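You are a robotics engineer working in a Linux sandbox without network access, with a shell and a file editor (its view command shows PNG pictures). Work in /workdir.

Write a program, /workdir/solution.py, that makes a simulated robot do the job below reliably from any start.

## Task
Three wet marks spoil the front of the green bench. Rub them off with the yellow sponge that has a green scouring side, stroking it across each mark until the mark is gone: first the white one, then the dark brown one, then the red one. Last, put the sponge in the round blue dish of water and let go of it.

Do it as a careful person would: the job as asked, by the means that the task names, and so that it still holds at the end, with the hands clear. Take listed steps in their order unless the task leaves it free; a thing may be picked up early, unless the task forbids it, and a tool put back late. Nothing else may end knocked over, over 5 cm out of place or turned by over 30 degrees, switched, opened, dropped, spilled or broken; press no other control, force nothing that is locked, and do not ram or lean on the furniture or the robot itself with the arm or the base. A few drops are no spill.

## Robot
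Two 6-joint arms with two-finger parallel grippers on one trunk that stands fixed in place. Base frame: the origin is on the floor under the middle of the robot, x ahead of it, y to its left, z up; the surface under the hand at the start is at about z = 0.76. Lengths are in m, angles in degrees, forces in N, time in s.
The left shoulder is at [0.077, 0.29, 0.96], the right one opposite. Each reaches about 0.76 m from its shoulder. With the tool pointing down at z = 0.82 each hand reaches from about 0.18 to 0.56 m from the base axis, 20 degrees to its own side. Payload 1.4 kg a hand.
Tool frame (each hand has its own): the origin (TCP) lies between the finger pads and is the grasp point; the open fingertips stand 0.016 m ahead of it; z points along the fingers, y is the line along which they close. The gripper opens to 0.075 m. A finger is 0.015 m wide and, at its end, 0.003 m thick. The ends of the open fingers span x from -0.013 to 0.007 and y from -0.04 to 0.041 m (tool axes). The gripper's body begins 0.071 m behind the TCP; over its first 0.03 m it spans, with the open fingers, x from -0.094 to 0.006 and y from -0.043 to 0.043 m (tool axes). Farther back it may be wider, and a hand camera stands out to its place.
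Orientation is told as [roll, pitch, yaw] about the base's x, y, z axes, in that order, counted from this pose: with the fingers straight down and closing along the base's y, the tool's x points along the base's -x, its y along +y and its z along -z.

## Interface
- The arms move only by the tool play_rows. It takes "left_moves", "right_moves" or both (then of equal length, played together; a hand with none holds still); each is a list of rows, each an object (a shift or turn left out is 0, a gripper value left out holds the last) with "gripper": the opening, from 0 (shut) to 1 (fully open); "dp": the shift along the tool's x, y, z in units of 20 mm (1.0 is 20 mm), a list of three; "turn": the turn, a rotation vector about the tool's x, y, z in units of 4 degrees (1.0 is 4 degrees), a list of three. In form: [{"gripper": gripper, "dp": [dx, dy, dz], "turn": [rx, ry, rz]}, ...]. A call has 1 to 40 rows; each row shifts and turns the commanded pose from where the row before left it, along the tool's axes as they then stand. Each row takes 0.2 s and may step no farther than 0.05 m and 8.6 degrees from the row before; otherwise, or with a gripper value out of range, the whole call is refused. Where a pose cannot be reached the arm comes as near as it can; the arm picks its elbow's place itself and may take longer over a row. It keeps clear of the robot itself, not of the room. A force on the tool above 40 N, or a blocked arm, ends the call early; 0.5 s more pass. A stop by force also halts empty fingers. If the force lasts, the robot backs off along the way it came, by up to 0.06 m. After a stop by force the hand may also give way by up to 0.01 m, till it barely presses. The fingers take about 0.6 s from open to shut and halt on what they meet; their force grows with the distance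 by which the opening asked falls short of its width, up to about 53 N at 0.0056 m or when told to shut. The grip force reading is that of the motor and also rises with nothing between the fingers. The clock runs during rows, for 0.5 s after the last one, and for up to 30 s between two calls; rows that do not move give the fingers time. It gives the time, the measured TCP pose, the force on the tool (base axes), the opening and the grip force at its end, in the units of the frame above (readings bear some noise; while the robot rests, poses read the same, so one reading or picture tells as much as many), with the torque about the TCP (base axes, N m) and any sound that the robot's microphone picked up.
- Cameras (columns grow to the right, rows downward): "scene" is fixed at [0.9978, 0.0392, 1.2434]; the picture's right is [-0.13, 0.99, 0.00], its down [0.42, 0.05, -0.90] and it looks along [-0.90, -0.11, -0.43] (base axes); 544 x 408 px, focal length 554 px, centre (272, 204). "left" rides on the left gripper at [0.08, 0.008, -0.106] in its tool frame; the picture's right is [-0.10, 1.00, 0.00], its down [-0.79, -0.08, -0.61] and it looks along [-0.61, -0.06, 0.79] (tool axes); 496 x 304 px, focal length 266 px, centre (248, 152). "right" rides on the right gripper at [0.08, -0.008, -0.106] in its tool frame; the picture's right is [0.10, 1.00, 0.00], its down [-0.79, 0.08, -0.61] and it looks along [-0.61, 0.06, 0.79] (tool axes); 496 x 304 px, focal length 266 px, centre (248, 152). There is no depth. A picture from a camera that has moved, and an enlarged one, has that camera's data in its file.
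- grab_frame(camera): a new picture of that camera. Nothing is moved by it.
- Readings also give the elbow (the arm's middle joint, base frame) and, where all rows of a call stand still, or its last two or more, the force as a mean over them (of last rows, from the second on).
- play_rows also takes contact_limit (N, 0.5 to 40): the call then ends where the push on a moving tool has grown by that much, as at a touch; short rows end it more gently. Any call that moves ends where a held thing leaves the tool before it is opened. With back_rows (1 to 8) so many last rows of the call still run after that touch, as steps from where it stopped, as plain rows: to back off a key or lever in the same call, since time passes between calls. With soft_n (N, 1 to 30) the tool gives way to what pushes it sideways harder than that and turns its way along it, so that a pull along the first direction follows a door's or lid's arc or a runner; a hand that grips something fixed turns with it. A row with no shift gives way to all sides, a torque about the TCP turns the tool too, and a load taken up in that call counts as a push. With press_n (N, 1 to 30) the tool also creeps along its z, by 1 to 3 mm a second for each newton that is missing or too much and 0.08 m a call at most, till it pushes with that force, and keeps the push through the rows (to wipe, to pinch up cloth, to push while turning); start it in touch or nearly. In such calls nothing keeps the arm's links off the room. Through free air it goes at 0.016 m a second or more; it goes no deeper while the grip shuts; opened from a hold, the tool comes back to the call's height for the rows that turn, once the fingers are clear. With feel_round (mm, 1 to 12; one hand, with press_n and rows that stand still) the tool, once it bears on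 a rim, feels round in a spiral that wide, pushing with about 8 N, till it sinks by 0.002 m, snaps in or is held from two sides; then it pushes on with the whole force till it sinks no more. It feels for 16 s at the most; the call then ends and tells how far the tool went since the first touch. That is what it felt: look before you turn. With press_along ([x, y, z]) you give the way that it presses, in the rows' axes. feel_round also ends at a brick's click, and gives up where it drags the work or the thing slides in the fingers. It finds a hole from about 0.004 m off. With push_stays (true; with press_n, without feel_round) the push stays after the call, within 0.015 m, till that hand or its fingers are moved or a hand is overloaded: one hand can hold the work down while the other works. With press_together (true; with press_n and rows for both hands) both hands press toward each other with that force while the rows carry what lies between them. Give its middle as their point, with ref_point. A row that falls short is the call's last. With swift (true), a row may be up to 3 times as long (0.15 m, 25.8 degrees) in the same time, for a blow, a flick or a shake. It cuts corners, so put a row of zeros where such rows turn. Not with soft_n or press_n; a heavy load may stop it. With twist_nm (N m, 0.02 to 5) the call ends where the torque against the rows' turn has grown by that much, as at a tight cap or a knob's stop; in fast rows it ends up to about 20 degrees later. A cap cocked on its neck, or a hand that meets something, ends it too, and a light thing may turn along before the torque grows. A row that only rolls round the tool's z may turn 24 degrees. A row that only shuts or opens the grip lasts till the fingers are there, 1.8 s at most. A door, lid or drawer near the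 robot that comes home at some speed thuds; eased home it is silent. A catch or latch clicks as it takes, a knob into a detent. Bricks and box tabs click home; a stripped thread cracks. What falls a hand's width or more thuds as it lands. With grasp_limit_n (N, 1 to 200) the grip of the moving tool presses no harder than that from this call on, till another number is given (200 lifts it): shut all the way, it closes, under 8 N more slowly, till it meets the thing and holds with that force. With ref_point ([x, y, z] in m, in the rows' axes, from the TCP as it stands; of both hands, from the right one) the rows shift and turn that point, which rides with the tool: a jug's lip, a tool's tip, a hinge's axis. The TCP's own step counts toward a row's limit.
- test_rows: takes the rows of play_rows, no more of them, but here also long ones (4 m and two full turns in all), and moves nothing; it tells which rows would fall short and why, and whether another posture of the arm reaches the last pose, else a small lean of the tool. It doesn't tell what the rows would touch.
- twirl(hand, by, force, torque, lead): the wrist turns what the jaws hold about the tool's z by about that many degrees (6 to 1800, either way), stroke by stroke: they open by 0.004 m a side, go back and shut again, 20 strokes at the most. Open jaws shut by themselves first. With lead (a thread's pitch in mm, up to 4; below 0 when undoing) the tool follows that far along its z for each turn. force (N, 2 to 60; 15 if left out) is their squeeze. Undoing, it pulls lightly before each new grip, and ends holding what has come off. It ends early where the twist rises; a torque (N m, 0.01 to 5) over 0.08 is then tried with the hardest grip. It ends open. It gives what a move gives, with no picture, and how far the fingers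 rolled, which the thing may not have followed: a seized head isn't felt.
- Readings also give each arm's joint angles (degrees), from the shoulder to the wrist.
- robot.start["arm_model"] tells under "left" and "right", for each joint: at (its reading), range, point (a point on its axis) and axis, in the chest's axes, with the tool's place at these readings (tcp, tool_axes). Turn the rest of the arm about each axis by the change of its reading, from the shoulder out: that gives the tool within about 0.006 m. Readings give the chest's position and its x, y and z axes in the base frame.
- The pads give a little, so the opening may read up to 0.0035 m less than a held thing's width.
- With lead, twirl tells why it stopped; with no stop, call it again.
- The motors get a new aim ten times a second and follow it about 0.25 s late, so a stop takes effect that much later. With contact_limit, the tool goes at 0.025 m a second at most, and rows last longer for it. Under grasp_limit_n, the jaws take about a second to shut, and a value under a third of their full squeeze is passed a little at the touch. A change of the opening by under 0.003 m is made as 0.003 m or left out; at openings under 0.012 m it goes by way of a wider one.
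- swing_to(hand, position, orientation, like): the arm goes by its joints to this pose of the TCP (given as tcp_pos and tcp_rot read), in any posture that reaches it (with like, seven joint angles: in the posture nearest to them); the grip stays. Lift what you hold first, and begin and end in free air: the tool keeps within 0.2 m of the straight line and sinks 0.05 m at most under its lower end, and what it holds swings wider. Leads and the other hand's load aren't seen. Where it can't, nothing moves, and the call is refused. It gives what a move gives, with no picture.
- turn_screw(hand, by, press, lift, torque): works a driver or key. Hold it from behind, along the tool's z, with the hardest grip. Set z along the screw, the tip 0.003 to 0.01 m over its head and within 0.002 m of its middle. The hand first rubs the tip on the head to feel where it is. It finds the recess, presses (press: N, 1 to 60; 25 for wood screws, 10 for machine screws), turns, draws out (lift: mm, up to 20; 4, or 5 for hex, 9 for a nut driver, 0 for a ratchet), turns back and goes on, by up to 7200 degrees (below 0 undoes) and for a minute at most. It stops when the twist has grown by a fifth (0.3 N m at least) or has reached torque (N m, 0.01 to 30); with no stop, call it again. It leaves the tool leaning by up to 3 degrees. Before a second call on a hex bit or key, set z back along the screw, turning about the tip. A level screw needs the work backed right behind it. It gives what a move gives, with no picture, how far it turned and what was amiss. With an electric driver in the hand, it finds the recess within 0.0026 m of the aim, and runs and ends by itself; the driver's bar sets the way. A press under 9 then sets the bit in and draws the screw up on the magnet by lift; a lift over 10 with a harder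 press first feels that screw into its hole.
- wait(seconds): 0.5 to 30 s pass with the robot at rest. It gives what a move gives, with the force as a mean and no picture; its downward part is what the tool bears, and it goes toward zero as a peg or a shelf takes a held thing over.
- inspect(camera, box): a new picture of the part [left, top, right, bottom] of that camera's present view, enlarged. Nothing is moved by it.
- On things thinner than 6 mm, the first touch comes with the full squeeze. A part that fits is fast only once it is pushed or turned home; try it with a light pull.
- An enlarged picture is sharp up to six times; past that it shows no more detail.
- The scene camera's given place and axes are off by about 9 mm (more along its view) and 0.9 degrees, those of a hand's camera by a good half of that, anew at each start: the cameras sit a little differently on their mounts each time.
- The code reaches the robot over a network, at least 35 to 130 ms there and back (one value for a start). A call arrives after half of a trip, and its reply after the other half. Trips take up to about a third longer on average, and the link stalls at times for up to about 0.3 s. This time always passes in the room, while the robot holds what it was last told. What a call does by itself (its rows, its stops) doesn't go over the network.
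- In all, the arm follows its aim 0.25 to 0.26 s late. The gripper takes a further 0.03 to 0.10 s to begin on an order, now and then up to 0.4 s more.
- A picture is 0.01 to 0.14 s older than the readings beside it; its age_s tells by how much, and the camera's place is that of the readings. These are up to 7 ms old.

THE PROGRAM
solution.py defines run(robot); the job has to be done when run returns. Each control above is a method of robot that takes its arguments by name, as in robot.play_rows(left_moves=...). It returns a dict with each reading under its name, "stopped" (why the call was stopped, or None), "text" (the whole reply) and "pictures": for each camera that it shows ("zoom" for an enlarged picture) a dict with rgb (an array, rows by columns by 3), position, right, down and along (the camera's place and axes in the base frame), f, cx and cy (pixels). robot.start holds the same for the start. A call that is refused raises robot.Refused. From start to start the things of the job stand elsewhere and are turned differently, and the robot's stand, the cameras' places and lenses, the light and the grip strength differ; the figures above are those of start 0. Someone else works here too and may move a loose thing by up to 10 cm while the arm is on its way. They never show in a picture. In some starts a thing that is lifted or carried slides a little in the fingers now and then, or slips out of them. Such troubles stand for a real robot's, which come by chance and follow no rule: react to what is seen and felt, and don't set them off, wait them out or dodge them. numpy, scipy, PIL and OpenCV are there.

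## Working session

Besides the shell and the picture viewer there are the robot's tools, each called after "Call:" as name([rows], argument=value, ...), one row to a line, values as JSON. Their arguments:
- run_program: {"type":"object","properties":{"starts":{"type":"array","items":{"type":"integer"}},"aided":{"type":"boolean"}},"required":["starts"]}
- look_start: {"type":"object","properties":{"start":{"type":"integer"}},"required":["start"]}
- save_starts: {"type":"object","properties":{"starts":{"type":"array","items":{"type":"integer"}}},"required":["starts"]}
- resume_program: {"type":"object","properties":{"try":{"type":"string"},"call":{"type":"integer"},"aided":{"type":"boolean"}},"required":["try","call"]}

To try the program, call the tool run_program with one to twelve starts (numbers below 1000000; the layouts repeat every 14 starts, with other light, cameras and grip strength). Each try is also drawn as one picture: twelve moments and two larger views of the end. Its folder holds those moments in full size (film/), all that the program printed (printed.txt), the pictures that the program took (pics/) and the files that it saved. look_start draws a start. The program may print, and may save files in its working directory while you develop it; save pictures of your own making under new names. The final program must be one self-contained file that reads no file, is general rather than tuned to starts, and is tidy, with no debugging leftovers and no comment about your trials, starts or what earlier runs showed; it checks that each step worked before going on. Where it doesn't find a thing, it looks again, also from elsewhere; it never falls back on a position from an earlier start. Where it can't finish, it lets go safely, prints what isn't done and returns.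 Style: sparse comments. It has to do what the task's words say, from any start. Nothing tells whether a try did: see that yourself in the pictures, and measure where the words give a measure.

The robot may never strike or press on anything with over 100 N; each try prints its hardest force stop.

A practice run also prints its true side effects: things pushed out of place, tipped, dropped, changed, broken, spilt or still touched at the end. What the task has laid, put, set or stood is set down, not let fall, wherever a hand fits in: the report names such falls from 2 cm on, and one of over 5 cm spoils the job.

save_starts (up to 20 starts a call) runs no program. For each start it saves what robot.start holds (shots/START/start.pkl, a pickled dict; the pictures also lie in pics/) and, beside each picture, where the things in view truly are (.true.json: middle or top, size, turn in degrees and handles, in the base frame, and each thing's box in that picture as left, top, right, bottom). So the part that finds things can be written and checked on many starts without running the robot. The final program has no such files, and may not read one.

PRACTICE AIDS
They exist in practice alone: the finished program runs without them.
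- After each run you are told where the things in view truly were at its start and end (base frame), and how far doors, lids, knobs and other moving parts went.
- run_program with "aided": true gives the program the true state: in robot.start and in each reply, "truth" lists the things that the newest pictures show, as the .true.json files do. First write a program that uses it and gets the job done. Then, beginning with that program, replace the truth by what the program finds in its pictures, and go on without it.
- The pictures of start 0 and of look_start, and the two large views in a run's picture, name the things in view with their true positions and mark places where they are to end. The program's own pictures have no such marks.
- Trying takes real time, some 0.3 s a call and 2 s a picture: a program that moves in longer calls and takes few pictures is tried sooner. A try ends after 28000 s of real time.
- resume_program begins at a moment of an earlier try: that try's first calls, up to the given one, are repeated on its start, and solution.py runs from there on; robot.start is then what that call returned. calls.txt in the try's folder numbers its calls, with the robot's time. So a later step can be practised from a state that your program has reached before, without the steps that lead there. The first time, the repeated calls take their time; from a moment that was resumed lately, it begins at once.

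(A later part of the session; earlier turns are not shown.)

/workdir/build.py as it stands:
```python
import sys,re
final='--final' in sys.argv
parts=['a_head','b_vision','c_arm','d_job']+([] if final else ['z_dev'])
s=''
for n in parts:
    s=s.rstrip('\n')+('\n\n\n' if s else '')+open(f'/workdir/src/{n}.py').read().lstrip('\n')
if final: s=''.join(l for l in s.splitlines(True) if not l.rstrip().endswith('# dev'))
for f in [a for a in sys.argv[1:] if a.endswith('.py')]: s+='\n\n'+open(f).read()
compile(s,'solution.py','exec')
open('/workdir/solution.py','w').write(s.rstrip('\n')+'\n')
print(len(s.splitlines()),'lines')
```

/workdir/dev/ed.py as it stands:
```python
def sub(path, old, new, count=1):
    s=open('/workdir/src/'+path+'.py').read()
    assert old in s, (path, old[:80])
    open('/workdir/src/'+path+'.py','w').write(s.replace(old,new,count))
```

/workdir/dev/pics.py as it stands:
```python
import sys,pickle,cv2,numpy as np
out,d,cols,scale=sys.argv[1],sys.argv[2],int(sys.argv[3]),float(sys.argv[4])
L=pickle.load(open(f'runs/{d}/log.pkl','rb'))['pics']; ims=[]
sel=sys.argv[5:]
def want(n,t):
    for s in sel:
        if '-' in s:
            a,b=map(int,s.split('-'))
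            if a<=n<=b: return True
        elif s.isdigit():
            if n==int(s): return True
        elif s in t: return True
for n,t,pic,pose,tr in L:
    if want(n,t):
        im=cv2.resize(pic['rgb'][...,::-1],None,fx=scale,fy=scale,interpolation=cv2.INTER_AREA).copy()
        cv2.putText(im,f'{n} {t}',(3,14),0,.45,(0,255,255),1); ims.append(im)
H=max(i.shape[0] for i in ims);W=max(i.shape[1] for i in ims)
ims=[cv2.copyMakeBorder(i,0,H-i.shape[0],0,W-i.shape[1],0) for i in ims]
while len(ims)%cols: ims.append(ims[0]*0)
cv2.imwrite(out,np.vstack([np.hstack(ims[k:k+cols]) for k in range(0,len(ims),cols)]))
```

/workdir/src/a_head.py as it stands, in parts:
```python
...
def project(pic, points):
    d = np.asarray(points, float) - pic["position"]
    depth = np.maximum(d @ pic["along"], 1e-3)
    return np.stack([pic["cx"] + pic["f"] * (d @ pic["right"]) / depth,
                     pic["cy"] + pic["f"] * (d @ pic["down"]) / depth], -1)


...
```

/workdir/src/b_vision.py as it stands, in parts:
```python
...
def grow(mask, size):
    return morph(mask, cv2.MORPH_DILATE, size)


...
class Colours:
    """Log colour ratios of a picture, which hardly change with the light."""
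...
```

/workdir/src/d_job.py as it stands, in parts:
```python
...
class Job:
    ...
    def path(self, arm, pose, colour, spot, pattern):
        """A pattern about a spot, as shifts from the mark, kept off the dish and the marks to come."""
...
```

View /tmp/a.png

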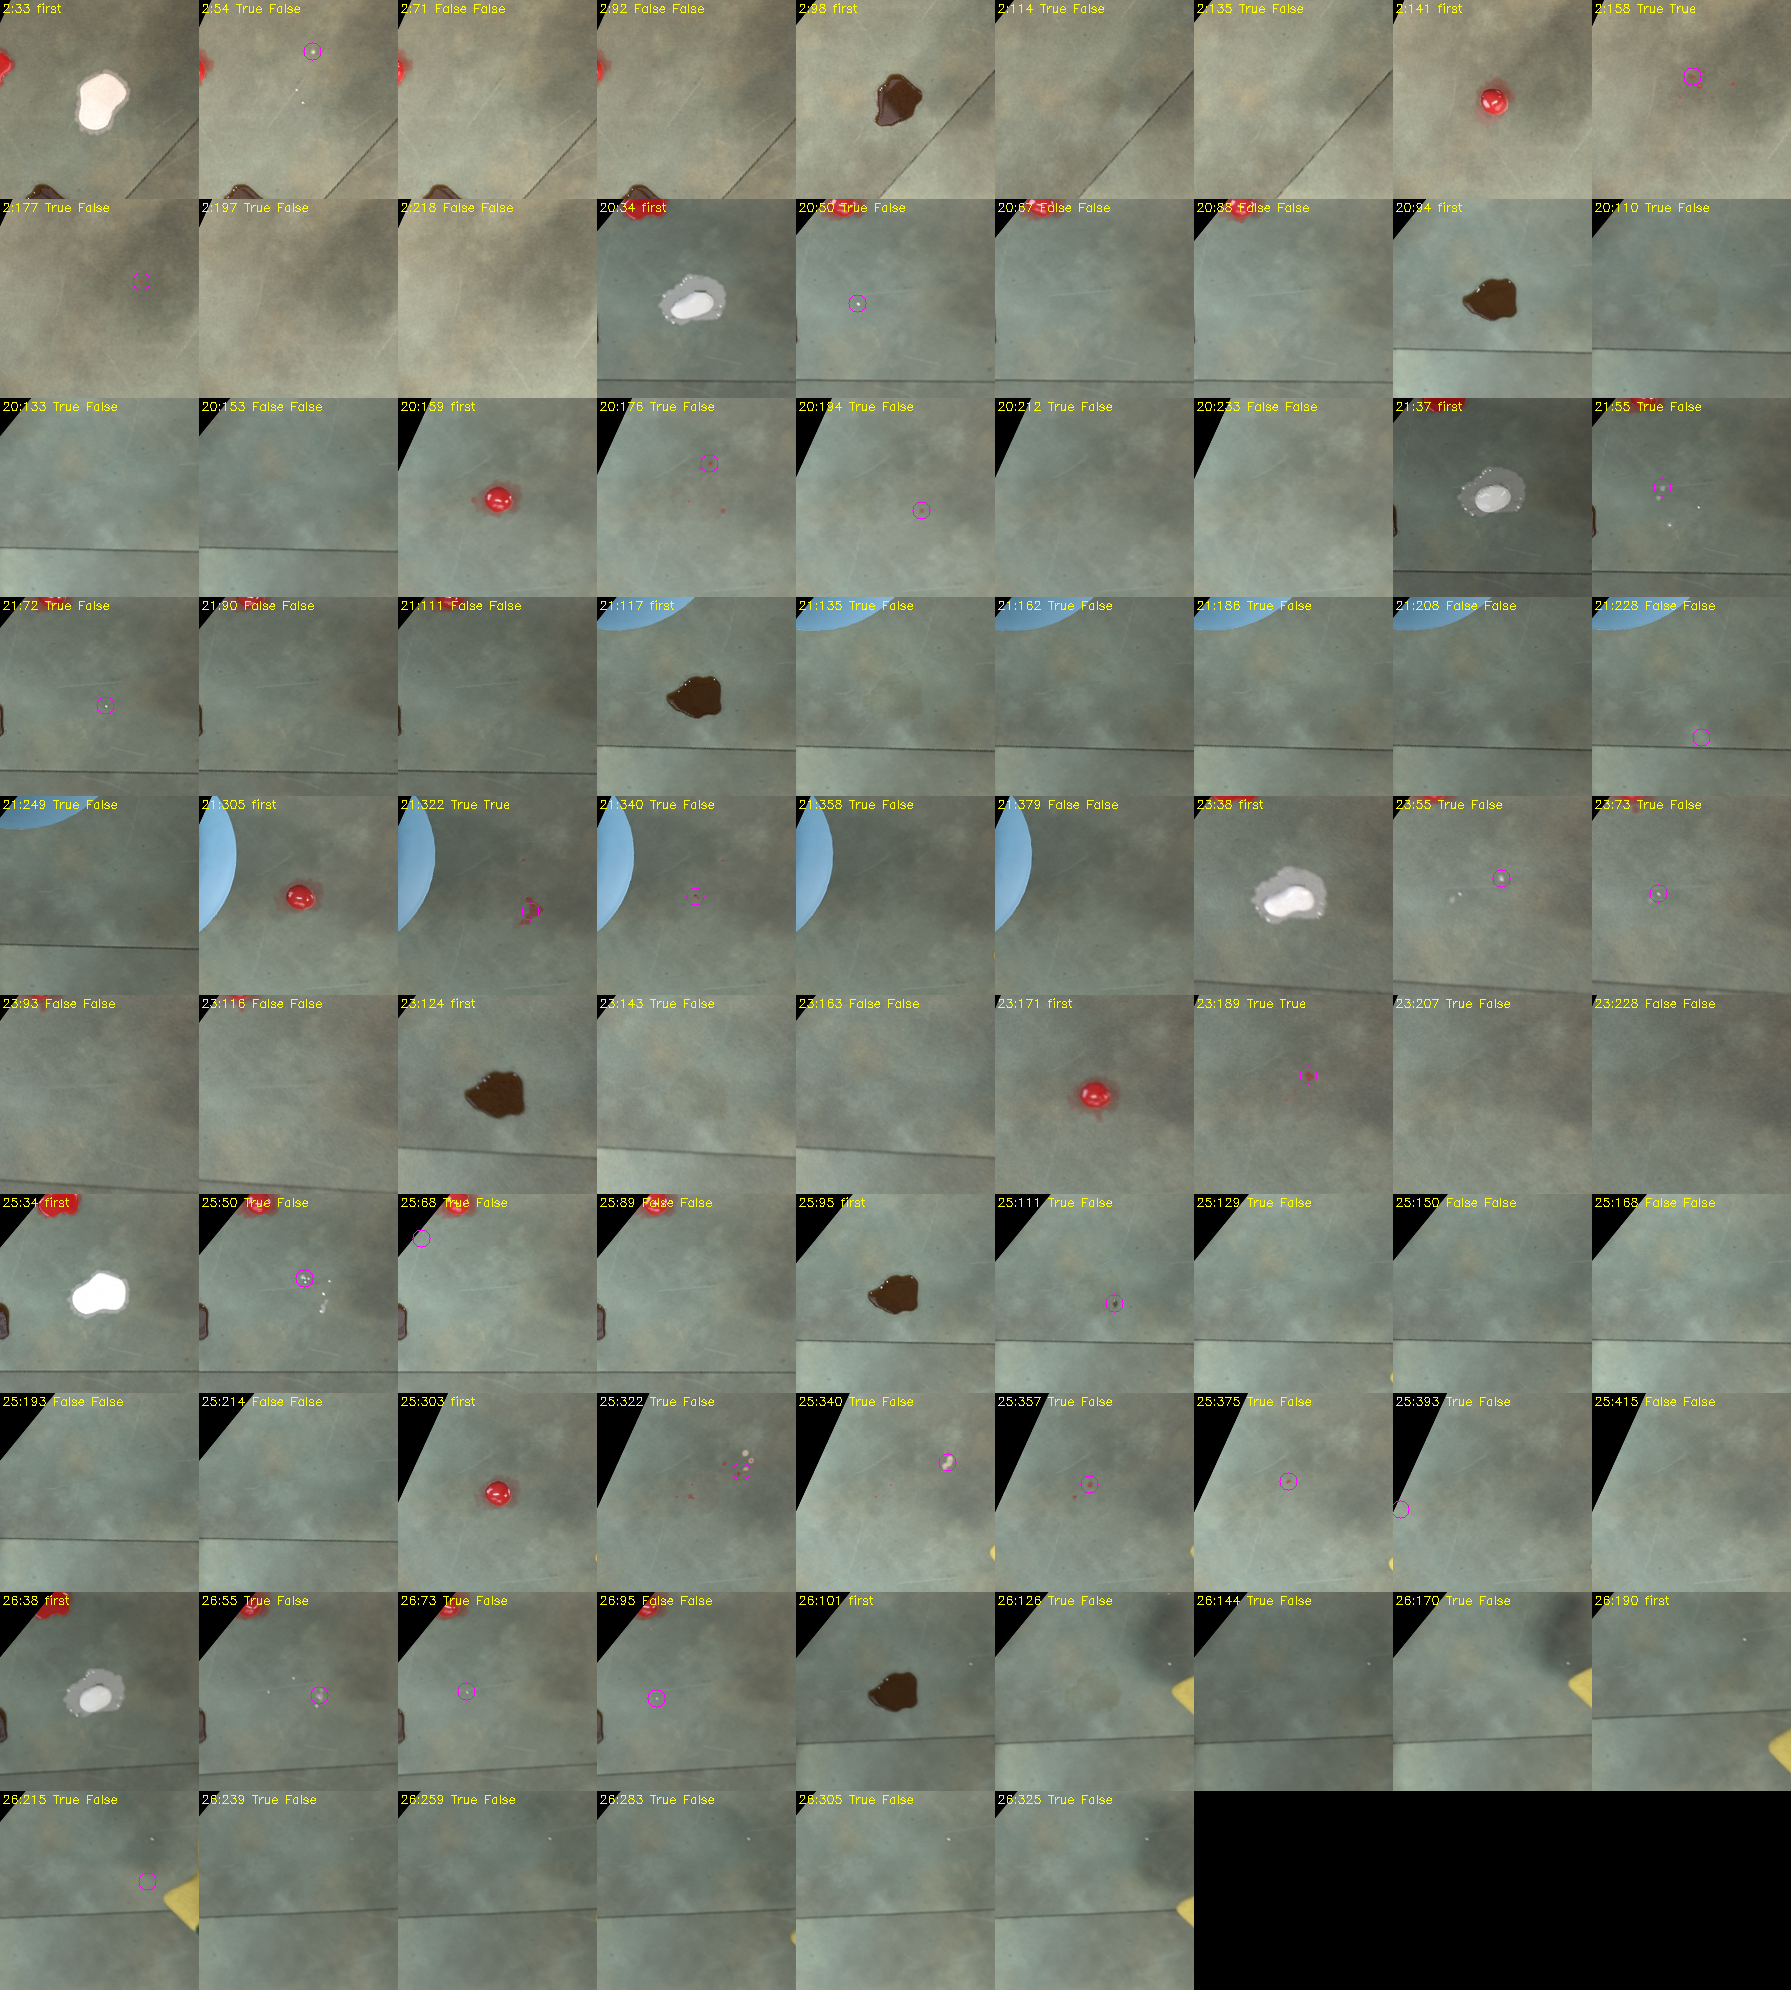

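```bash
cd /workdir && python - <<'E'
import sys; sys.path.insert(0,'dev')
from ed import sub
sub('b_vision','''    return grow(fine - coarse > 0.13, 3)''','''    return grow(fine - np.maximum(coarse, 0) > 0.13, 3)''')
E
python build.py
```

```text
1341 lines
```

Call:
run_program(starts=[26,31,36,38,41,32], aided=true)

```text
start 26: the program ran to its end; ended at 362 s after 323 calls; force stops 0; side effects: none; picture: runs/024_start26/film.png
truly, at the start (base frame, m): sponge middle [0.538, 0.239, 0.776]; blue water dish middle [0.516, -0.199, 0.787], turned 127.0 degrees
truly, at the end (base frame, m): sponge middle [0.511, -0.191, 0.78]; blue water dish middle [0.516, -0.199, 0.787], turned 127.0 degrees
done: white
done: brown
done: red
done: dish

start 31: the program ran to its end; ended at 395 s after 360 calls; force stops 0; side effects: none; picture: runs/024_start31/film.png
truly, at the start (base frame, m): sponge middle [0.445, 0.256, 0.776]; blue water dish middle [0.395, -0.204, 0.787], turned 124.0 degrees
truly, at the end (base frame, m): sponge middle [0.408, -0.202, 0.78]; blue water dish middle [0.398, -0.208, 0.787], turned 123.0 degrees; stained cotton rag middle [0.771, -0.237, 0.763], its own corners [[0.578, -0.084, 0.767], [0.619, -0.407, 0.764], [0.944, -0.379, 0.765], [0.903, -0.055, 0.763]], 100% lying open
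setback: the sponge is not to be seen in the hand
done: white
done: brown
done: red
setback: a move was refused (the rows must be a list of 1 to 40 entries)
setback: a move was refused (the rows must be a list of 1 to 40 entries)
setback: a move was refused (the rows must be a list of 1 to 40 entries)
setback: a move was refused (the rows must be a list of 1 to 40 entries)
setback: a move was refused (the rows must be a list of 1 to 40 entries)
setback: a move was refused (the rows must be a list of 1 to 40 entries)
setback: a move was refused (the rows must be a list of 1 to 40 entries)
setback: a move was refused (the rows must be a list of 1 to 40 entries)
setback: a move was refused (the rows must be a list of 1 to 40 entries)
setback: a move was refused (the rows must be a list of 1 to 40 entries)
setback: a move was refused (the rows must be a list of 1 to 40 entries)
setback: a move was refused (the rows must be a list of 1 to 40 entries)
setback: a move was refused (the rows must be a list of 1 to 40 entries)
setback: a move was refused (the rows must be a list of 1 to 40 entries)
setback: a move was refused (the rows must be a list of 1 to 40 entries)
setback: a move was refused (the rows must be a list of 1 to 40 entries)
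setback: a move was refused (the rows must be a list of 1 to 40 entries)
setback: a move was refused (the rows must be a list of 1 to 40 entries)
setback: a move was refused (the rows must be a list of 1 to 40 entries)
not done: ['dish']

start 36: the program ran to its end; ended at 436 s after 370 calls; force stops 0; side effects: none; picture: runs/024_start36/film.png
truly, at the start (base frame, m): sponge middle [0.56, 0.167, 0.776]; blue water dish middle [0.501, -0.302, 0.787], turned 63.0 degrees
truly, at the end (base frame, m): sponge middle [0.51, -0.296, 0.78]; blue water dish middle [0.506, -0.302, 0.787], turned 62.0 degrees
done: white
done: brown
done: red
done: dish

start 38: the program ran to its end; ended at 375 s after 349 calls; force stops 0; side effects: none; picture: runs/024_start38/film.png
truly, at the start (base frame, m): sponge middle [0.54, 0.147, 0.776]; blue water dish middle [0.472, -0.302, 0.787], turned -172.0 degrees
truly, at the end (base frame, m): sponge middle [0.475, -0.293, 0.78]; blue water dish middle [0.476, -0.302, 0.787], turned -172.0 degrees
done: white
done: brown
done: red
done: dish

start 41: the program ran to its end; ended at 367 s after 346 calls; force stops 0; side effects: none; picture: runs/024_start41/film.png
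truly, at the start (base frame, m): sponge middle [0.462, 0.195, 0.776]; blue water dish middle [0.373, -0.158, 0.787], turned -7.0 degrees
truly, at the end (base frame, m): sponge middle [0.372, -0.156, 0.78]; blue water dish middle [0.373, -0.158, 0.787], turned -7.0 degrees; stained cotton rag middle [0.771, -0.287, 0.763], its own corners [[0.578, -0.134, 0.767], [0.619, -0.457, 0.764], [0.944, -0.429, 0.765], [0.903, -0.105, 0.763]], 100% lying open
setback: the sponge is not to be seen in the hand
setback: the sponge is not to be seen in the hand
setback: the sponge is not to be seen in the hand
done: white
done: brown
done: red
setback: a move was refused (the rows must be a list of 1 to 40 entries)
setback: a move was refused (the rows must be a list of 1 to 40 entries)
setback: a move was refused (the rows must be a list of 1 to 40 entries)
setback: a move was refused (the rows must be a list of 1 to 40 entries)
setback: a move was refused (the rows must be a list of 1 to 40 entries)
setback: a move was refused (the rows must be a list of 1 to 40 entries)
setback: a move was refused (the rows must be a list of 1 to 40 entries)
setback: a move was refused (the rows must be a list of 1 to 40 entries)
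setback: a move was refused (the rows must be a list of 1 to 40 entries)
setback: a move was refused (the rows must be a list of 1 to 40 entries)
setback: a move was refused (the rows must be a list of 1 to 40 entries)
setback: a move was refused (the rows must be a list of 1 to 40 entries)
setback: a move was refused (the rows must be a list of 1 to 40 entries)
setback: a move was refused (the rows must be a list of 1 to 40 entries)
setback: a move was refused (the rows must be a list of 1 to 40 entries)
setback: a move was refused (the rows must be a list of 1 to 40 entries)
setback: a move was refused (the rows must be a list of 1 to 40 entries)
not done: ['dish']

start 32: the program ran to its end; ended at 158 s after 151 calls; force stops 0; side effects: none; picture: runs/024_start32/film.png
truly, at the start (base frame, m): sponge middle [0.566, 0.155, 0.776]; blue water dish middle [0.496, -0.307, 0.787], turned 79.0 degrees
truly, at the end (base frame, m): sponge middle [0.566, 0.155, 0.776]; blue water dish middle [0.496, -0.307, 0.787], turned 79.0 degrees
setback: the sponge does not lie as it did
setback: the sponge does not lie as it did
setback: the sponge does not lie as it did
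setback: the sponge does not lie as it did
setback: the sponge does not lie as it did
setback: the sponge does not lie as it did
setback: the sponge does not lie as it did
setback: the sponge does not lie as it did
setback: the sponge does not lie as it did
setback: the sponge does not lie as it did
setback: the sponge does not lie as it did
setback: the sponge does not lie as it did
setback: the sponge does not lie as it did
setback: the sponge does not lie as it did
setback: the sponge does not lie as it did
setback: the sponge does not lie as it did
setback: the sponge does not lie as it did
setback: the sponge does not lie as it did
setback: the sponge does not lie as it did
setback: the sponge does not lie as it did
not done: ['white', 'brown', 'red', 'dish']
```

```bash
cd /workdir; head -30 runs/024_start32/log.txt | cut -c1-220; for s in 31 41; do grep -B6 -A1 "not to be seen" runs/024_start$s/log.txt | cut -c1-220; done; python dev/pics.py /tmp/a.png 024_start32 3 1.0 12-24
```

```text
[9 8.3] survey {'white': array([0.5954, 0.0482, 0.76  ]), 'brown': array([ 0.6267, -0.0687,  0.76  ]), 'red': array([ 0.4966, -0.0032,  0.76  ]), 'sponge': array([0.5569, 0.1523, 0.76  ]), 'dish': array([ 0.492 , -0.3063
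[14 14.3] share [('sponge', 'left', 0.18, 15.6), ('white', 'left', 0.0, 1.23), ('brown', 'right', 0.18, 12.45), ('red', 'right', 0.0, 0.0), ('dish', 'right', 0.0, 14.9)]
[14 14.3] pick left flat [0.5684 0.1567 0.7755] 154.2211788587919 0.05 [  0.5684   0.1567   0.7825   0.     -40.     -25.7788]
[15 18.2] servo 0 0 [ 0.001   0.0002 -0.0031]
[16 18.2] refit [0.569  0.154  0.7566] [ -5.3285  22.2994 -31.1929] 0.82 1.0 3.23 False
[16 18.2] TROUBLE the sponge does not lie as it did
[21 21.7] share [('sponge', 'left', 0.0, 15.6), ('white', 'left', 0.0, 1.23), ('brown', 'right', 0.18, 12.45), ('red', 'right', 0.0, 0.0), ('dish', 'right', 0.0, 14.9)]
[21 21.7] pick left flat [0.5684 0.1528 0.7755] 152.68536439510007 0.05 [  0.5684   0.1528   0.7825   0.     -40.     -27.3146]
[22 25.5] servo 0 0 [ 0.0009  0.0005 -0.0026]
[23 25.5] refit [0.5703 0.1553 0.7564] [ -3.2276  22.05   -27.5541] 0.82 1.0 3.3 False
[23 25.5] TROUBLE the sponge does not lie as it did
[28 29.0] share [('sponge', 'left', 0.0, 15.6), ('white', 'left', 0.0, 1.23), ('brown', 'right', 0.18, 12.45), ('red', 'right', 0.0, 0.0), ('dish', 'right', 0.0, 14.9)]
[28 29.0] pick left flat [0.5681 0.1531 0.7755] -27.5126279729459 0.05 [  0.5681   0.1531   0.7825   0.     -40.     -27.5126]
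[29 32.6] servo 0 0 [ 0.0008  0.0003 -0.0032]
[30 32.6] refit [0.5734 0.1597 0.7554] [  2.5572  22.4072 -15.4614] 0.81 1.0 3.34 False
[30 32.6] TROUBLE the sponge does not lie as it did
[35 36.1] share [('sponge', 'left', 0.0, 15.6), ('white', 'left', 0.0, 1.23), ('brown', 'right', 0.18, 12.45), ('red', 'right', 0.0, 0.0), ('dish', 'right', 0.0, 14.9)]
[35 36.1] pick left flat [0.5681 0.1529 0.7755] 152.5768832037629 0.05 [  0.5681   0.1529   0.7825   0.     -40.     -27.4231]
[36 39.7] servo 0 0 [ 0.0003  0.0006 -0.0031]
[37 39.7] refit [0.5684 0.1505 0.7568] [ -6.8512  21.1008 -34.3998] 0.83 1.0 3.02 False
[37 39.7] TROUBLE the sponge does not lie as it did
[42 43.2] share [('sponge', 'left', 0.18, 15.6), ('white', 'left', 0.0, 1.23), ('brown', 'right', 0.18, 12.45), ('red', 'right', 0.0, 0.0), ('dish', 'right', 0.0, 14.9)]
[42 43.2] pick left flat [0.568  0.1533 0.7755] -27.197235195131743 0.05 [  0.568    0.1533   0.7825   0.     -40.     -27.1972]
[43 46.8] servo 0 0 [ 0.0003  0.0002 -0.003 ]
[44 46.8] refit [0.5703 0.1547 0.7577] [ -4.5405  20.4973 -29.9974] 0.83 1.0 3.17 False
[44 46.8] TROUBLE the sponge does not lie as it did
[49 50.3] share [('sponge', 'left', 0.0, 15.6), ('white', 'left', 0.0, 1.23), ('brown', 'right', 0.18, 12.45), ('red', 'right', 0.0, 0.0), ('dish', 'right', 0.0, 14.9)]
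[49 50.3] pick left flat [0.5682 0.1532 0.7755] -27.09536504914006 0.05 [  0.5682   0.1532   0.7825   0.     -40.     -27.0954]
[50 53.8] servo 0 0 [ 0.0003  0.0003 -0.0033]
[51 53.8] refit [0.5704 0.1531 0.7565] [ -4.5394  21.5078 -30.1166] 0.81 1.0 3.49 False
[118 142.2] lowering 0.7979 0.002600000000006597 0.006 0.7848 [-2.9, 2.0, 2.8]
[119 143.3] lowering 0.7921 0.004800000000006577 0.005 0.7848 [-0.5, 0.8, 3.4]
[120 144.3] lowering 0.7883 0.009000000000006558 0.005 0.7848 [-2.3, 2.1, 5.0]
[121 145.4] lowering 0.785 0.013700000000006596 0.005 0.7848 [-2.2, 1.8, 5.8]
[122 145.4] touch left [  0.5264   0.1436   0.785   -1.3    -41.9    -19.    ] err [ 0.0073 -0.0017  0.0137] 0.031 10.7 sponge [0.527, 0.145, 0.777] zs [0.764 0.766 0.765 0.764] rel [ 0.0001  0.0015 -0.008 ] dish-sponge 
[123 145.4] held fit [0.5298 0.0902 0.7755] [0.5335 0.1925 0.7755] 0.19
[123 145.4] TROUBLE the sponge is not to be seen in the hand
[126 150.8] share [('white', 'left', 0.0, 0.7), ('brown', 'left', 0.0, 0.0), ('red', 'left', 0.0, 0.0), ('dish', 'left', 0.0, 0.0)]
[41 40.2] lowering 0.7968 0.007299999999999973 0.006 0.7806 [-0.2, 1.3, 2.7]
[42 41.1] lowering 0.7883 0.006800000000000028 0.007299999999999973 0.7806 [0.7, 0.6, 1.5]
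[43 42.1] lowering 0.7841 0.010600000000000054 0.006800000000000028 0.7806 [0.1, 0.6, 2.4]
[44 43.1] lowering 0.781 0.01550000000000007 0.006800000000000028 0.7806 [-0.5, 0.3, 4.6]
[45 43.1] touch left [  0.5193   0.0927   0.781    2.     -27.8    -24.4   ] err [ 0.0043 -0.0015  0.0155] 0.0298 11.1 sponge [0.519, 0.09, 0.778] zs [0.767 0.767 0.765 0.766] rel [ 0.0008 -0.0026 -0.003 ] dish-sponge [-
[46 43.1] held fit [ 0.5139 -0.0194  0.7755] [0.512  0.088  0.7755] 0.02
[46 43.1] TROUBLE the sponge is not to be seen in the hand
[49 48.2] share [('white', 'left', 0.0, 0.0), ('brown', 'left', 0.0, 0.0), ('red', 'left', 0.0, 0.0), ('dish', 'left', 0.0, 0.0)]
--
[58 57.6] lowering 0.7958 0.00639999999999985 0.006 0.781 [3.5, -2.1, 0.8]
[59 58.6] lowering 0.7885 0.007099999999999884 0.00639999999999985 0.781 [-0.1, -0.7, 2.8]
[60 59.6] lowering 0.783 0.009599999999999942 0.007099999999999884 0.781 [-5.0, 1.9, 3.7]
[61 60.5] lowering 0.7799 0.014499999999999957 0.007099999999999884 0.781 [-6.0, 2.7, 5.0]
[62 60.5] touch left [  0.5194   0.0926   0.7799   2.1    -27.8    -24.5   ] err [ 0.0044 -0.0016  0.0145] 0.0301 11.4 sponge [0.519, 0.09, 0.777] zs [0.767 0.767 0.765 0.765] rel [ 0.0007 -0.0025 -0.0029] dish-sponge [-
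[63 60.5] held fit [ 0.5097 -0.0004  0.7755] [0.512  0.088  0.7755] 0.1
[63 60.5] TROUBLE the sponge is not to be seen in the hand
[66 65.7] share [('white', 'left', 0.0, 0.0), ('brown', 'left', 0.0, 0.0), ('red', 'left', 0.0, 0.0), ('dish', 'left', 0.0, 0.0)]
--
[75 75.0] lowering 0.7948 0.005699999999999816 0.006 0.7799 [-1.1, 0.0, 1.6]
[76 76.0] lowering 0.788 0.006899999999999906 0.005699999999999816 0.7799 [0.9, -1.1, 1.9]
[77 76.9] lowering 0.7838 0.010699999999999932 0.005699999999999816 0.7799 [1.6, -1.2, 3.0]
[78 77.9] lowering 0.7801 0.014999999999999902 0.005699999999999816 0.7799 [-3.5, 1.2, 4.2]
[79 77.9] touch left [  0.5194   0.0927   0.7801   1.8    -27.8    -24.2   ] err [ 0.0044 -0.0015  0.015 ] 0.0301 11.3 sponge [0.518, 0.089, 0.777] zs [0.767 0.767 0.765 0.765] rel [ 0.0002 -0.0039 -0.0031] dish-sponge [
[80 77.9] held fit [ 0.5121 -0.0005  0.7755] [0.512  0.088  0.7755] 0.06
[80 77.9] TROUBLE the sponge is not to be seen in the hand
[83 83.0] share [('white', 'left', 0.0, 0.0), ('brown', 'left', 0.0, 0.0), ('red', 'left', 0.0, 0.0), ('dish', 'left', 0.0, 0.0)]
```

View /tmp/a.png

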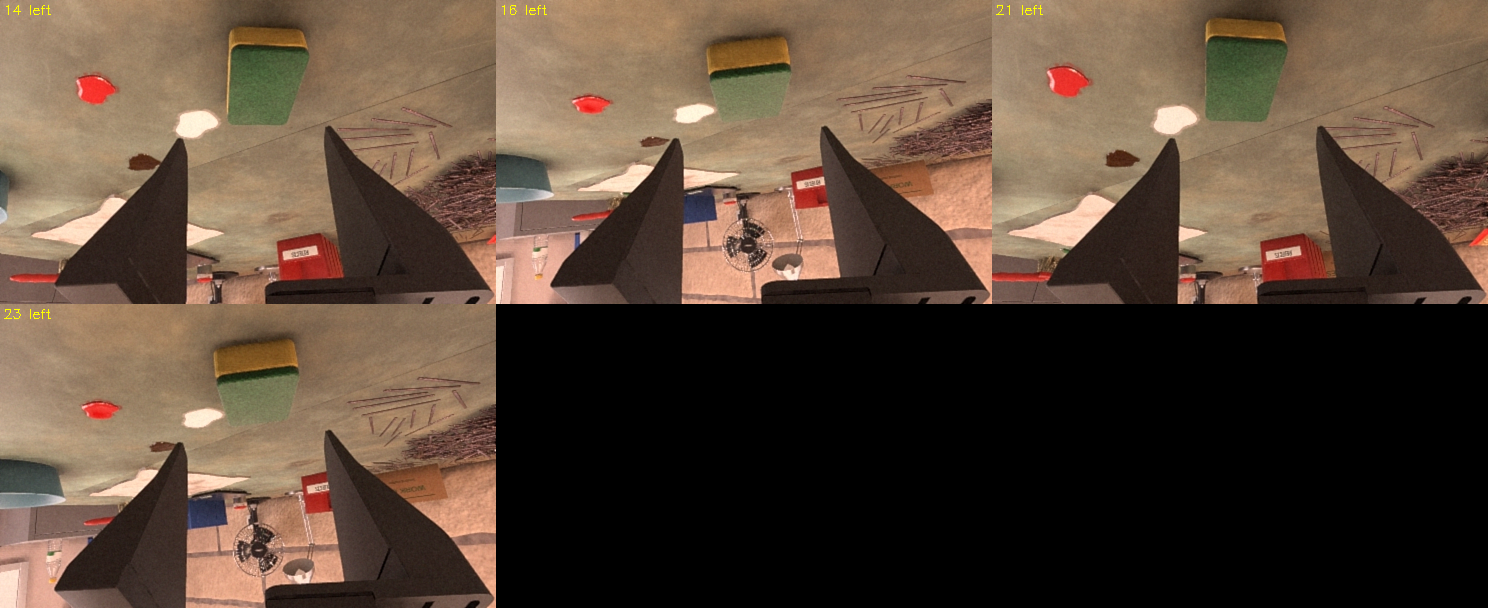

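```bash
cd /workdir && cat > /tmp/t.py <<'E'
import sys,pickle,cv2,numpy as np
sys.path.insert(0,'/workdir'); import solution as S
ims=[]
for d,ns in (('024_start31',(123,)),('024_start41',(46,63)),('024_start32',(16,))):
    L=pickle.load(open(f'runs/{d}/log.pkl','rb'))['pics']
    for n,t,pic,pose,tr in L:
        if n in ns:
            c=S.Colours(pic); im=pic['rgb'][...,::-1].copy(); o=im.copy(); o[c.yellow]=(0,255,255); o[c.green]=(0,255,0); o[c.metal]=(255,0,255)
            ims.append(np.hstack([cv2.resize(im,(496,304)),cv2.resize(o,(496,304))]))
cv2.imwrite('/tmp/a.png',np.vstack([np.hstack(ims[:2]),np.hstack(ims[2:4])]))
E
python /tmp/t.py; ls shots
```

```text
0
1
10
11
12
13
14
15
16
17
18
19
2
3
4
5
6
7
8
9
```

View /tmp/a.png

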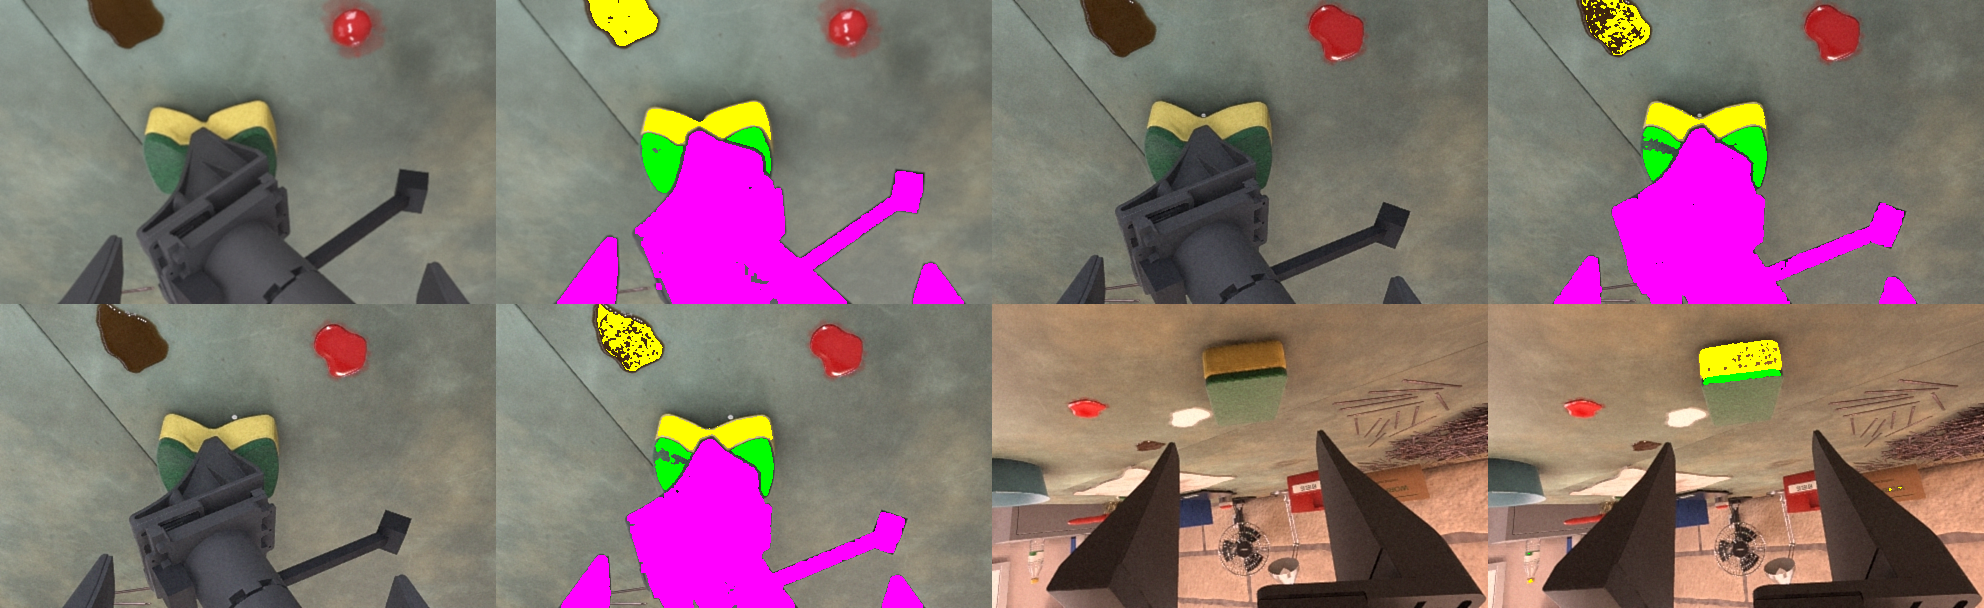

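Call:
save_starts(starts=[31,32,41,100,101,102,103,104,105,106,107,108,109,110,111,112,113,114,115,116])

```text
shots/31: start.pkl, pics/000_scene.true.json, pics/000_right.true.json, pics/000_left.true.json
shots/32: start.pkl, pics/000_scene.true.json, pics/000_right.true.json, pics/000_left.true.json
shots/41: start.pkl, pics/000_scene.true.json, pics/000_right.true.json, pics/000_left.true.json
shots/100: start.pkl, pics/000_scene.true.json, pics/000_right.true.json, pics/000_left.true.json
shots/101: start.pkl, pics/000_scene.true.json, pics/000_right.true.json, pics/000_left.true.json
shots/102: start.pkl, pics/000_scene.true.json, pics/000_right.true.json, pics/000_left.true.json
shots/103: start.pkl, pics/000_scene.true.json, pics/000_right.true.json, pics/000_left.true.json
shots/104: start.pkl, pics/000_scene.true.json, pics/000_right.true.json, pics/000_left.true.json
shots/105: start.pkl, pics/000_scene.true.json, pics/000_right.true.json, pics/000_left.true.json
shots/106: start.pkl, pics/000_scene.true.json, pics/000_right.true.json, pics/000_left.true.json
shots/107: start.pkl, pics/000_scene.true.json, pics/000_right.true.json, pics/000_left.true.json
shots/108: start.pkl, pics/000_scene.true.json, pics/000_right.true.json, pics/000_left.true.json
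shots/109: start.pkl, pics/000_scene.true.json, pics/000_right.true.json, pics/000_left.true.json
shots/110: start.pkl, pics/000_scene.true.json, pics/000_right.true.json, pics/000_left.true.json
shots/111: start.pkl, pics/000_scene.true.json, pics/000_right.true.json, pics/000_left.true.json
shots/112: start.pkl, pics/000_scene.true.json, pics/000_right.true.json, pics/000_left.true.json
shots/113: start.pkl, pics/000_scene.true.json, pics/000_right.true.json, pics/000_left.true.json
shots/114: start.pkl, pics/000_scene.true.json, pics/000_right.true.json, pics/000_left.true.json
shots/115: start.pkl, pics/000_scene.true.json, pics/000_right.true.json, pics/000_left.true.json
shots/116: start.pkl, pics/000_scene.true.json, pics/000_right.true.json, pics/000_left.true.json
```

Call:
save_starts(starts=[117,118,119,120,121,122,123,124,125,126,127,128,129,130,131,132,133,134,135,136])

```text
shots/117: start.pkl, pics/000_scene.true.json, pics/000_right.true.json, pics/000_left.true.json
shots/118: start.pkl, pics/000_scene.true.json, pics/000_right.true.json, pics/000_left.true.json
shots/119: start.pkl, pics/000_scene.true.json, pics/000_right.true.json, pics/000_left.true.json
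shots/120: start.pkl, pics/000_scene.true.json, pics/000_right.true.json, pics/000_left.true.json
shots/121: start.pkl, pics/000_scene.true.json, pics/000_right.true.json, pics/000_left.true.json
shots/122: start.pkl, pics/000_scene.true.json, pics/000_right.true.json, pics/000_left.true.json
shots/123: start.pkl, pics/000_scene.true.json, pics/000_right.true.json, pics/000_left.true.json
shots/124: start.pkl, pics/000_scene.true.json, pics/000_right.true.json, pics/000_left.true.json
shots/125: start.pkl, pics/000_scene.true.json, pics/000_right.true.json, pics/000_left.true.json
shots/126: start.pkl, pics/000_scene.true.json, pics/000_right.true.json, pics/000_left.true.json
shots/127: start.pkl, pics/000_scene.true.json, pics/000_right.true.json, pics/000_left.true.json
shots/128: start.pkl, pics/000_scene.true.json, pics/000_right.true.json, pics/000_left.true.json
shots/129: start.pkl, pics/000_scene.true.json, pics/000_right.true.json, pics/000_left.true.json
shots/130: start.pkl, pics/000_scene.true.json, pics/000_right.true.json, pics/000_left.true.json
shots/131: start.pkl, pics/000_scene.true.json, pics/000_right.true.json, pics/000_left.true.json
shots/132: start.pkl, pics/000_scene.true.json, pics/000_right.true.json, pics/000_left.true.json
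shots/133: start.pkl, pics/000_scene.true.json, pics/000_right.true.json, pics/000_left.true.json
shots/134: start.pkl, pics/000_scene.true.json, pics/000_right.true.json, pics/000_left.true.json
shots/135: start.pkl, pics/000_scene.true.json, pics/000_right.true.json, pics/000_left.true.json
shots/136: start.pkl, pics/000_scene.true.json, pics/000_right.true.json, pics/000_left.true.json
```

Call:
save_starts(starts=[137,138,139,140,141,142,143,144,145,146,147,148,149,150,151,152,153,154,155,156])

```text
shots/137: start.pkl, pics/000_scene.true.json, pics/000_right.true.json, pics/000_left.true.json
shots/138: start.pkl, pics/000_scene.true.json, pics/000_right.true.json, pics/000_left.true.json
shots/139: start.pkl, pics/000_scene.true.json, pics/000_right.true.json, pics/000_left.true.json
shots/140: start.pkl, pics/000_scene.true.json, pics/000_right.true.json, pics/000_left.true.json
shots/141: start.pkl, pics/000_scene.true.json, pics/000_right.true.json, pics/000_left.true.json
shots/142: start.pkl, pics/000_scene.true.json, pics/000_right.true.json, pics/000_left.true.json
shots/143: start.pkl, pics/000_scene.true.json, pics/000_right.true.json, pics/000_left.true.json
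shots/144: start.pkl, pics/000_scene.true.json, pics/000_right.true.json, pics/000_left.true.json
shots/145: start.pkl, pics/000_scene.true.json, pics/000_right.true.json, pics/000_left.true.json
shots/146: start.pkl, pics/000_scene.true.json, pics/000_right.true.json, pics/000_left.true.json
shots/147: start.pkl, pics/000_scene.true.json, pics/000_right.true.json, pics/000_left.true.json
shots/148: start.pkl, pics/000_scene.true.json, pics/000_right.true.json, pics/000_left.true.json
shots/149: start.pkl, pics/000_scene.true.json, pics/000_right.true.json, pics/000_left.true.json
shots/150: start.pkl, pics/000_scene.true.json, pics/000_right.true.json, pics/000_left.true.json
shots/151: start.pkl, pics/000_scene.true.json, pics/000_right.true.json, pics/000_left.true.json
shots/152: start.pkl, pics/000_scene.true.json, pics/000_right.true.json, pics/000_left.true.json
shots/153: start.pkl, pics/000_scene.true.json, pics/000_right.true.json, pics/000_left.true.json
shots/154: start.pkl, pics/000_scene.true.json, pics/000_right.true.json, pics/000_left.true.json
shots/155: start.pkl, pics/000_scene.true.json, pics/000_right.true.json, pics/000_left.true.json
shots/156: start.pkl, pics/000_scene.true.json, pics/000_right.true.json, pics/000_left.true.json
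```

```bash
cd /workdir && cat > /tmp/t.py <<'E'
import sys,pickle,cv2,numpy as np,os
ss=sorted(map(int,os.listdir('shots')))
for cam,out in (('left','/tmp/a.png'),('scene','/tmp/b.png')):
    ims=[]
    for s in ss:
        P=pickle.load(open(f'shots/{s}/start.pkl','rb'))['pictures']
        im=cv2.resize(P[cam]['rgb'][...,::-1],(198,122 if cam=='left' else 148),interpolation=cv2.INTER_AREA); cv2.putText(im,str(s),(2,12),0,.45,(0,255,255),1); ims.append(im)
    while len(ims)%10: ims.append(ims[0]*0)
    cv2.imwrite(out,np.vstack([np.hstack(ims[k:k+10]) for k in range(0,len(ims),10)]))
E
python /tmp/t.py
```

```text
(no output)
```

View /tmp/a.png

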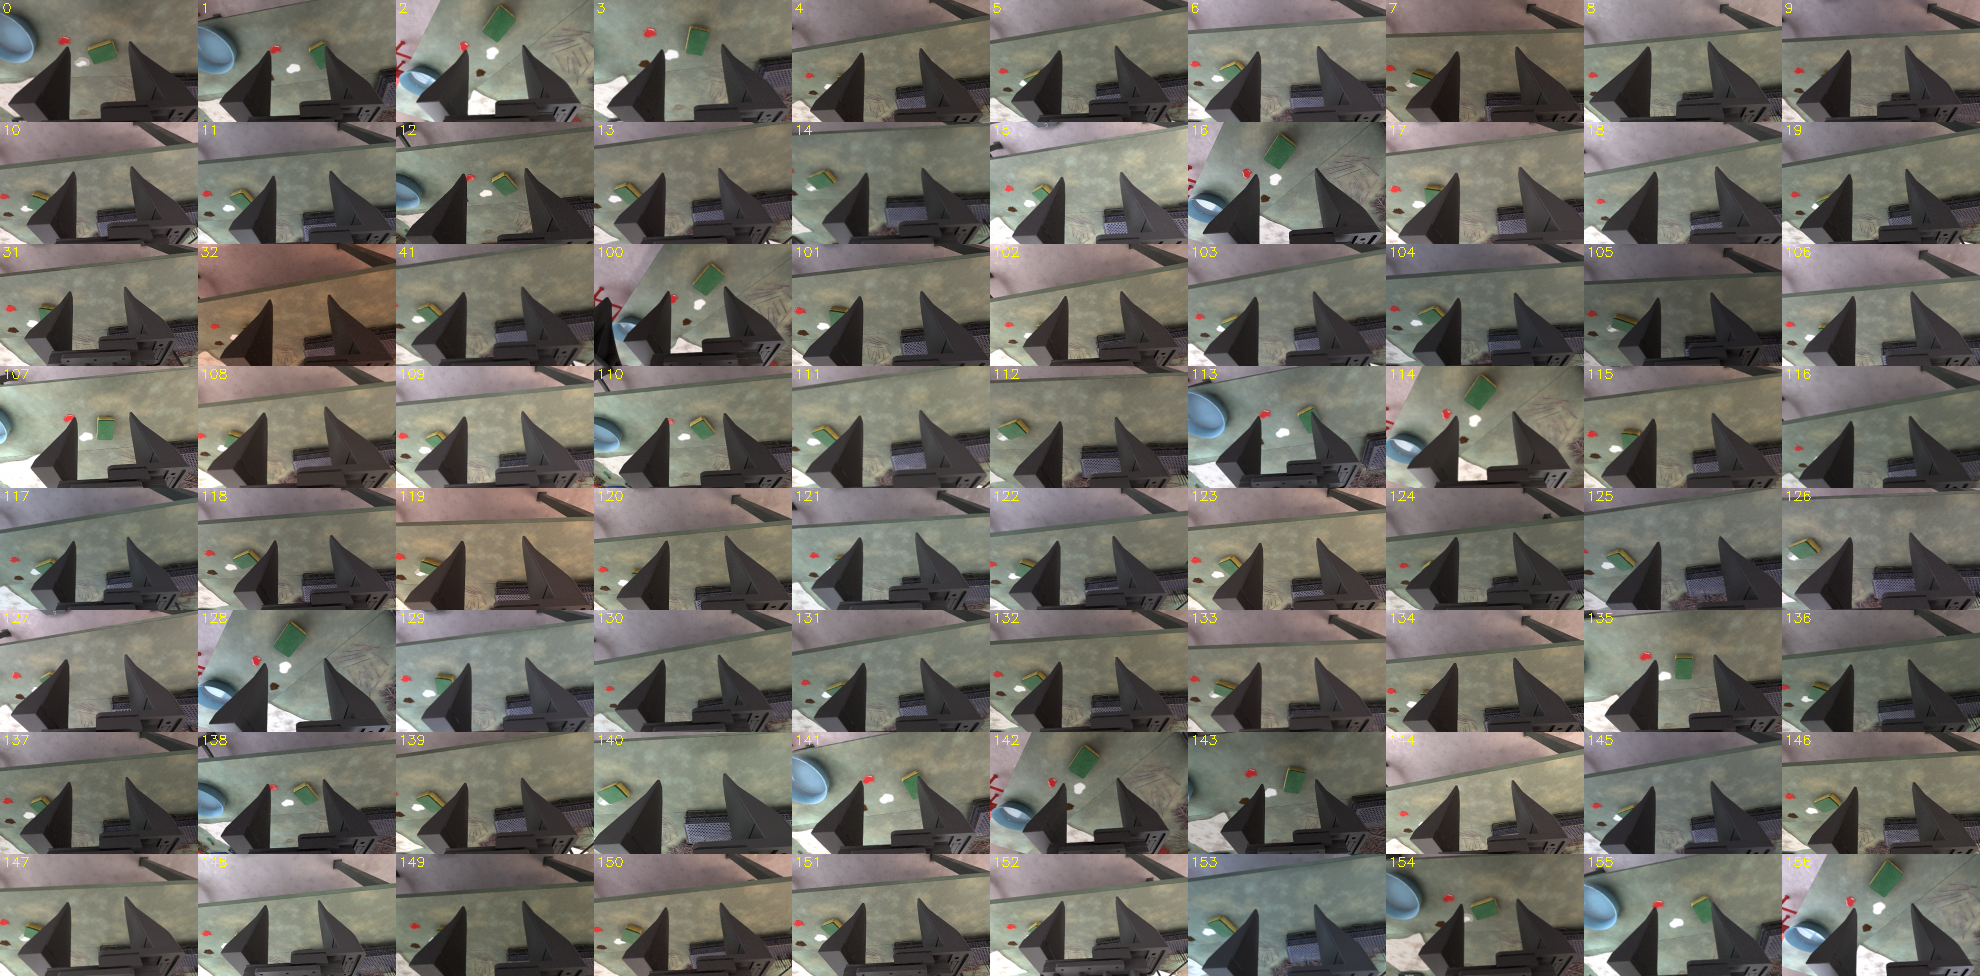

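```bash
cd /workdir && cat > /tmp/t.py <<'E'
import sys,pickle,cv2,numpy as np,os
sys.path.insert(0,'/workdir'); import solution as S
ss=sorted(map(int,os.listdir('shots')))
def chroma(v): return np.array([v[0]-v[1],v[2]-v[1],v[1]])
R={c:[] for c in ('left','right','scene')}
for s in ss:
    P=pickle.load(open(f'shots/{s}/start.pkl','rb'))['pictures']
    for cam in R:
        pic=P[cam]; log=np.log(cv2.GaussianBlur(pic['rgb'].astype(np.float32),(0,0),1.5)+6)
        x,y=np.meshgrid(np.arange(.33,.65,.005),np.arange(-.4,.4,.005)); pts=np.c_[x.ravel(),y.ravel(),np.full(x.size,.76)]
        uv=S.project(pic,pts).astype(int); H,W=log.shape[:2]
        ok=(uv[:,0]>=0)&(uv[:,0]<W)&(uv[:,1]>=0)&(uv[:,1]<(H if cam=='scene' else 125))
        v=log[uv[ok,1],uv[ok,0]]
        b=np.median(np.c_[v[:,0]-v[:,1],v[:,2]-v[:,1],v[:,1]],0) if len(v) else np.full(3,np.nan)
        f=np.r_[log[220:270,110:160].reshape(-1,3),log[220:270,370:420].reshape(-1,3)]
        f=np.median(np.c_[f[:,0]-f[:,1],f[:,2]-f[:,1],f[:,1]],0)
        R[cam].append(np.r_[b,f,len(v)])
for c in R:
    a=np.array(R[c]); print(c,'bench mean',np.nanmean(a[:,:3],0),'sd',np.nanstd(a[:,:3],0),'min',np.nanmin(a[:,:3],0),'max',np.nanmax(a[:,:3],0),'n',a[:,6].min())
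    if c!='scene':
        print('  finger',a[:,3:6].mean(0),a[:,3:6].std(0),'diff',np.nanmean(a[:,:3]-a[:,3:6],0),np.nanstd(a[:,:3]-a[:,3:6],0), 'slope',[np.polyfit(a[:,k],a[:,3+k],1)[0] for k in (0,1)])
l,r,sc=(np.array(R[c])[:,:3] for c in R)
print('l-r',np.nanstd(l-r,0),'l-scene',np.nanstd(l-sc,0))
for s in (32,119,153,105,149,107): k=ss.index(s); print(s,l[k],r[k],sc[k],np.array(R['left'])[k,3:6])
E
python /tmp/t.py
```

```text
left bench mean [-0.0028 -0.087   4.9062] sd [0.0508 0.0501 0.1223] min [-0.1071 -0.1746  4.5474] max [0.2704 0.0509 5.1737] n 241.0
  finger [0.0796 0.0055 3.9151] [0.0402 0.0331 0.1368] diff [-0.0824 -0.0925  0.9911] [0.0286 0.0495 0.1106] slope [0.6552999009966722, 0.23008001912585366]
right bench mean [-0.0585 -0.0842  4.9549] sd [0.0423 0.0285 0.1061] min [-0.1623 -0.1521  4.6128] max [0.08   0.0114 5.2554] n 1753.0
  finger [0.0476 0.0181 3.9687] [0.0348 0.0375 0.1582] diff [-0.1062 -0.1023  0.9862] [0.0234 0.0255 0.1319] slope [0.6841781478889281, 0.963888953352993]
scene bench mean [-0.0478 -0.0872  4.8732] sd [0.0274 0.0404 0.1022] min [-0.1157 -0.1579  4.6413] max [0.0567 0.012  5.169 ] n 4971.0
l-r [0.0628 0.0526 0.1471] l-scene [0.0543 0.0649 0.1417]
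32 [ 0.2704 -0.0745  4.5848] [-0.0507 -0.1109  5.0003] [-0.0108 -0.1579  4.8338] [ 0.2993 -0.123   3.6196]
119 [ 0.0875 -0.1746  4.9763] [-0.0692 -0.0946  4.8923] [-0.0984 -0.0994  4.9053] [ 0.1945 -0.064   3.9333]
153 [-0.1071 -0.0299  4.9486] [-0.0966 -0.0474  4.8169] [-0.0615 -0.0961  4.9156] [-0.0376  0.1037  3.982 ]
105 [-0.0269 -0.0925  4.5662] [-0.0886 -0.0668  4.9417] [-0.0762 -0.0859  4.7333] [0.0545 0.0506 3.6826]
149 [-0.0193 -0.1381  4.7862] [-0.0437 -0.1416  4.8392] [-0.0614 -0.1409  4.8686] [ 0.0749 -0.0047  3.6917]
107 [-0.0124 -0.118   5.1206] [-0.0724 -0.0985  5.2554] [-0.0223 -0.1302  4.9645] [0.0758 0.0045 4.1099]
```

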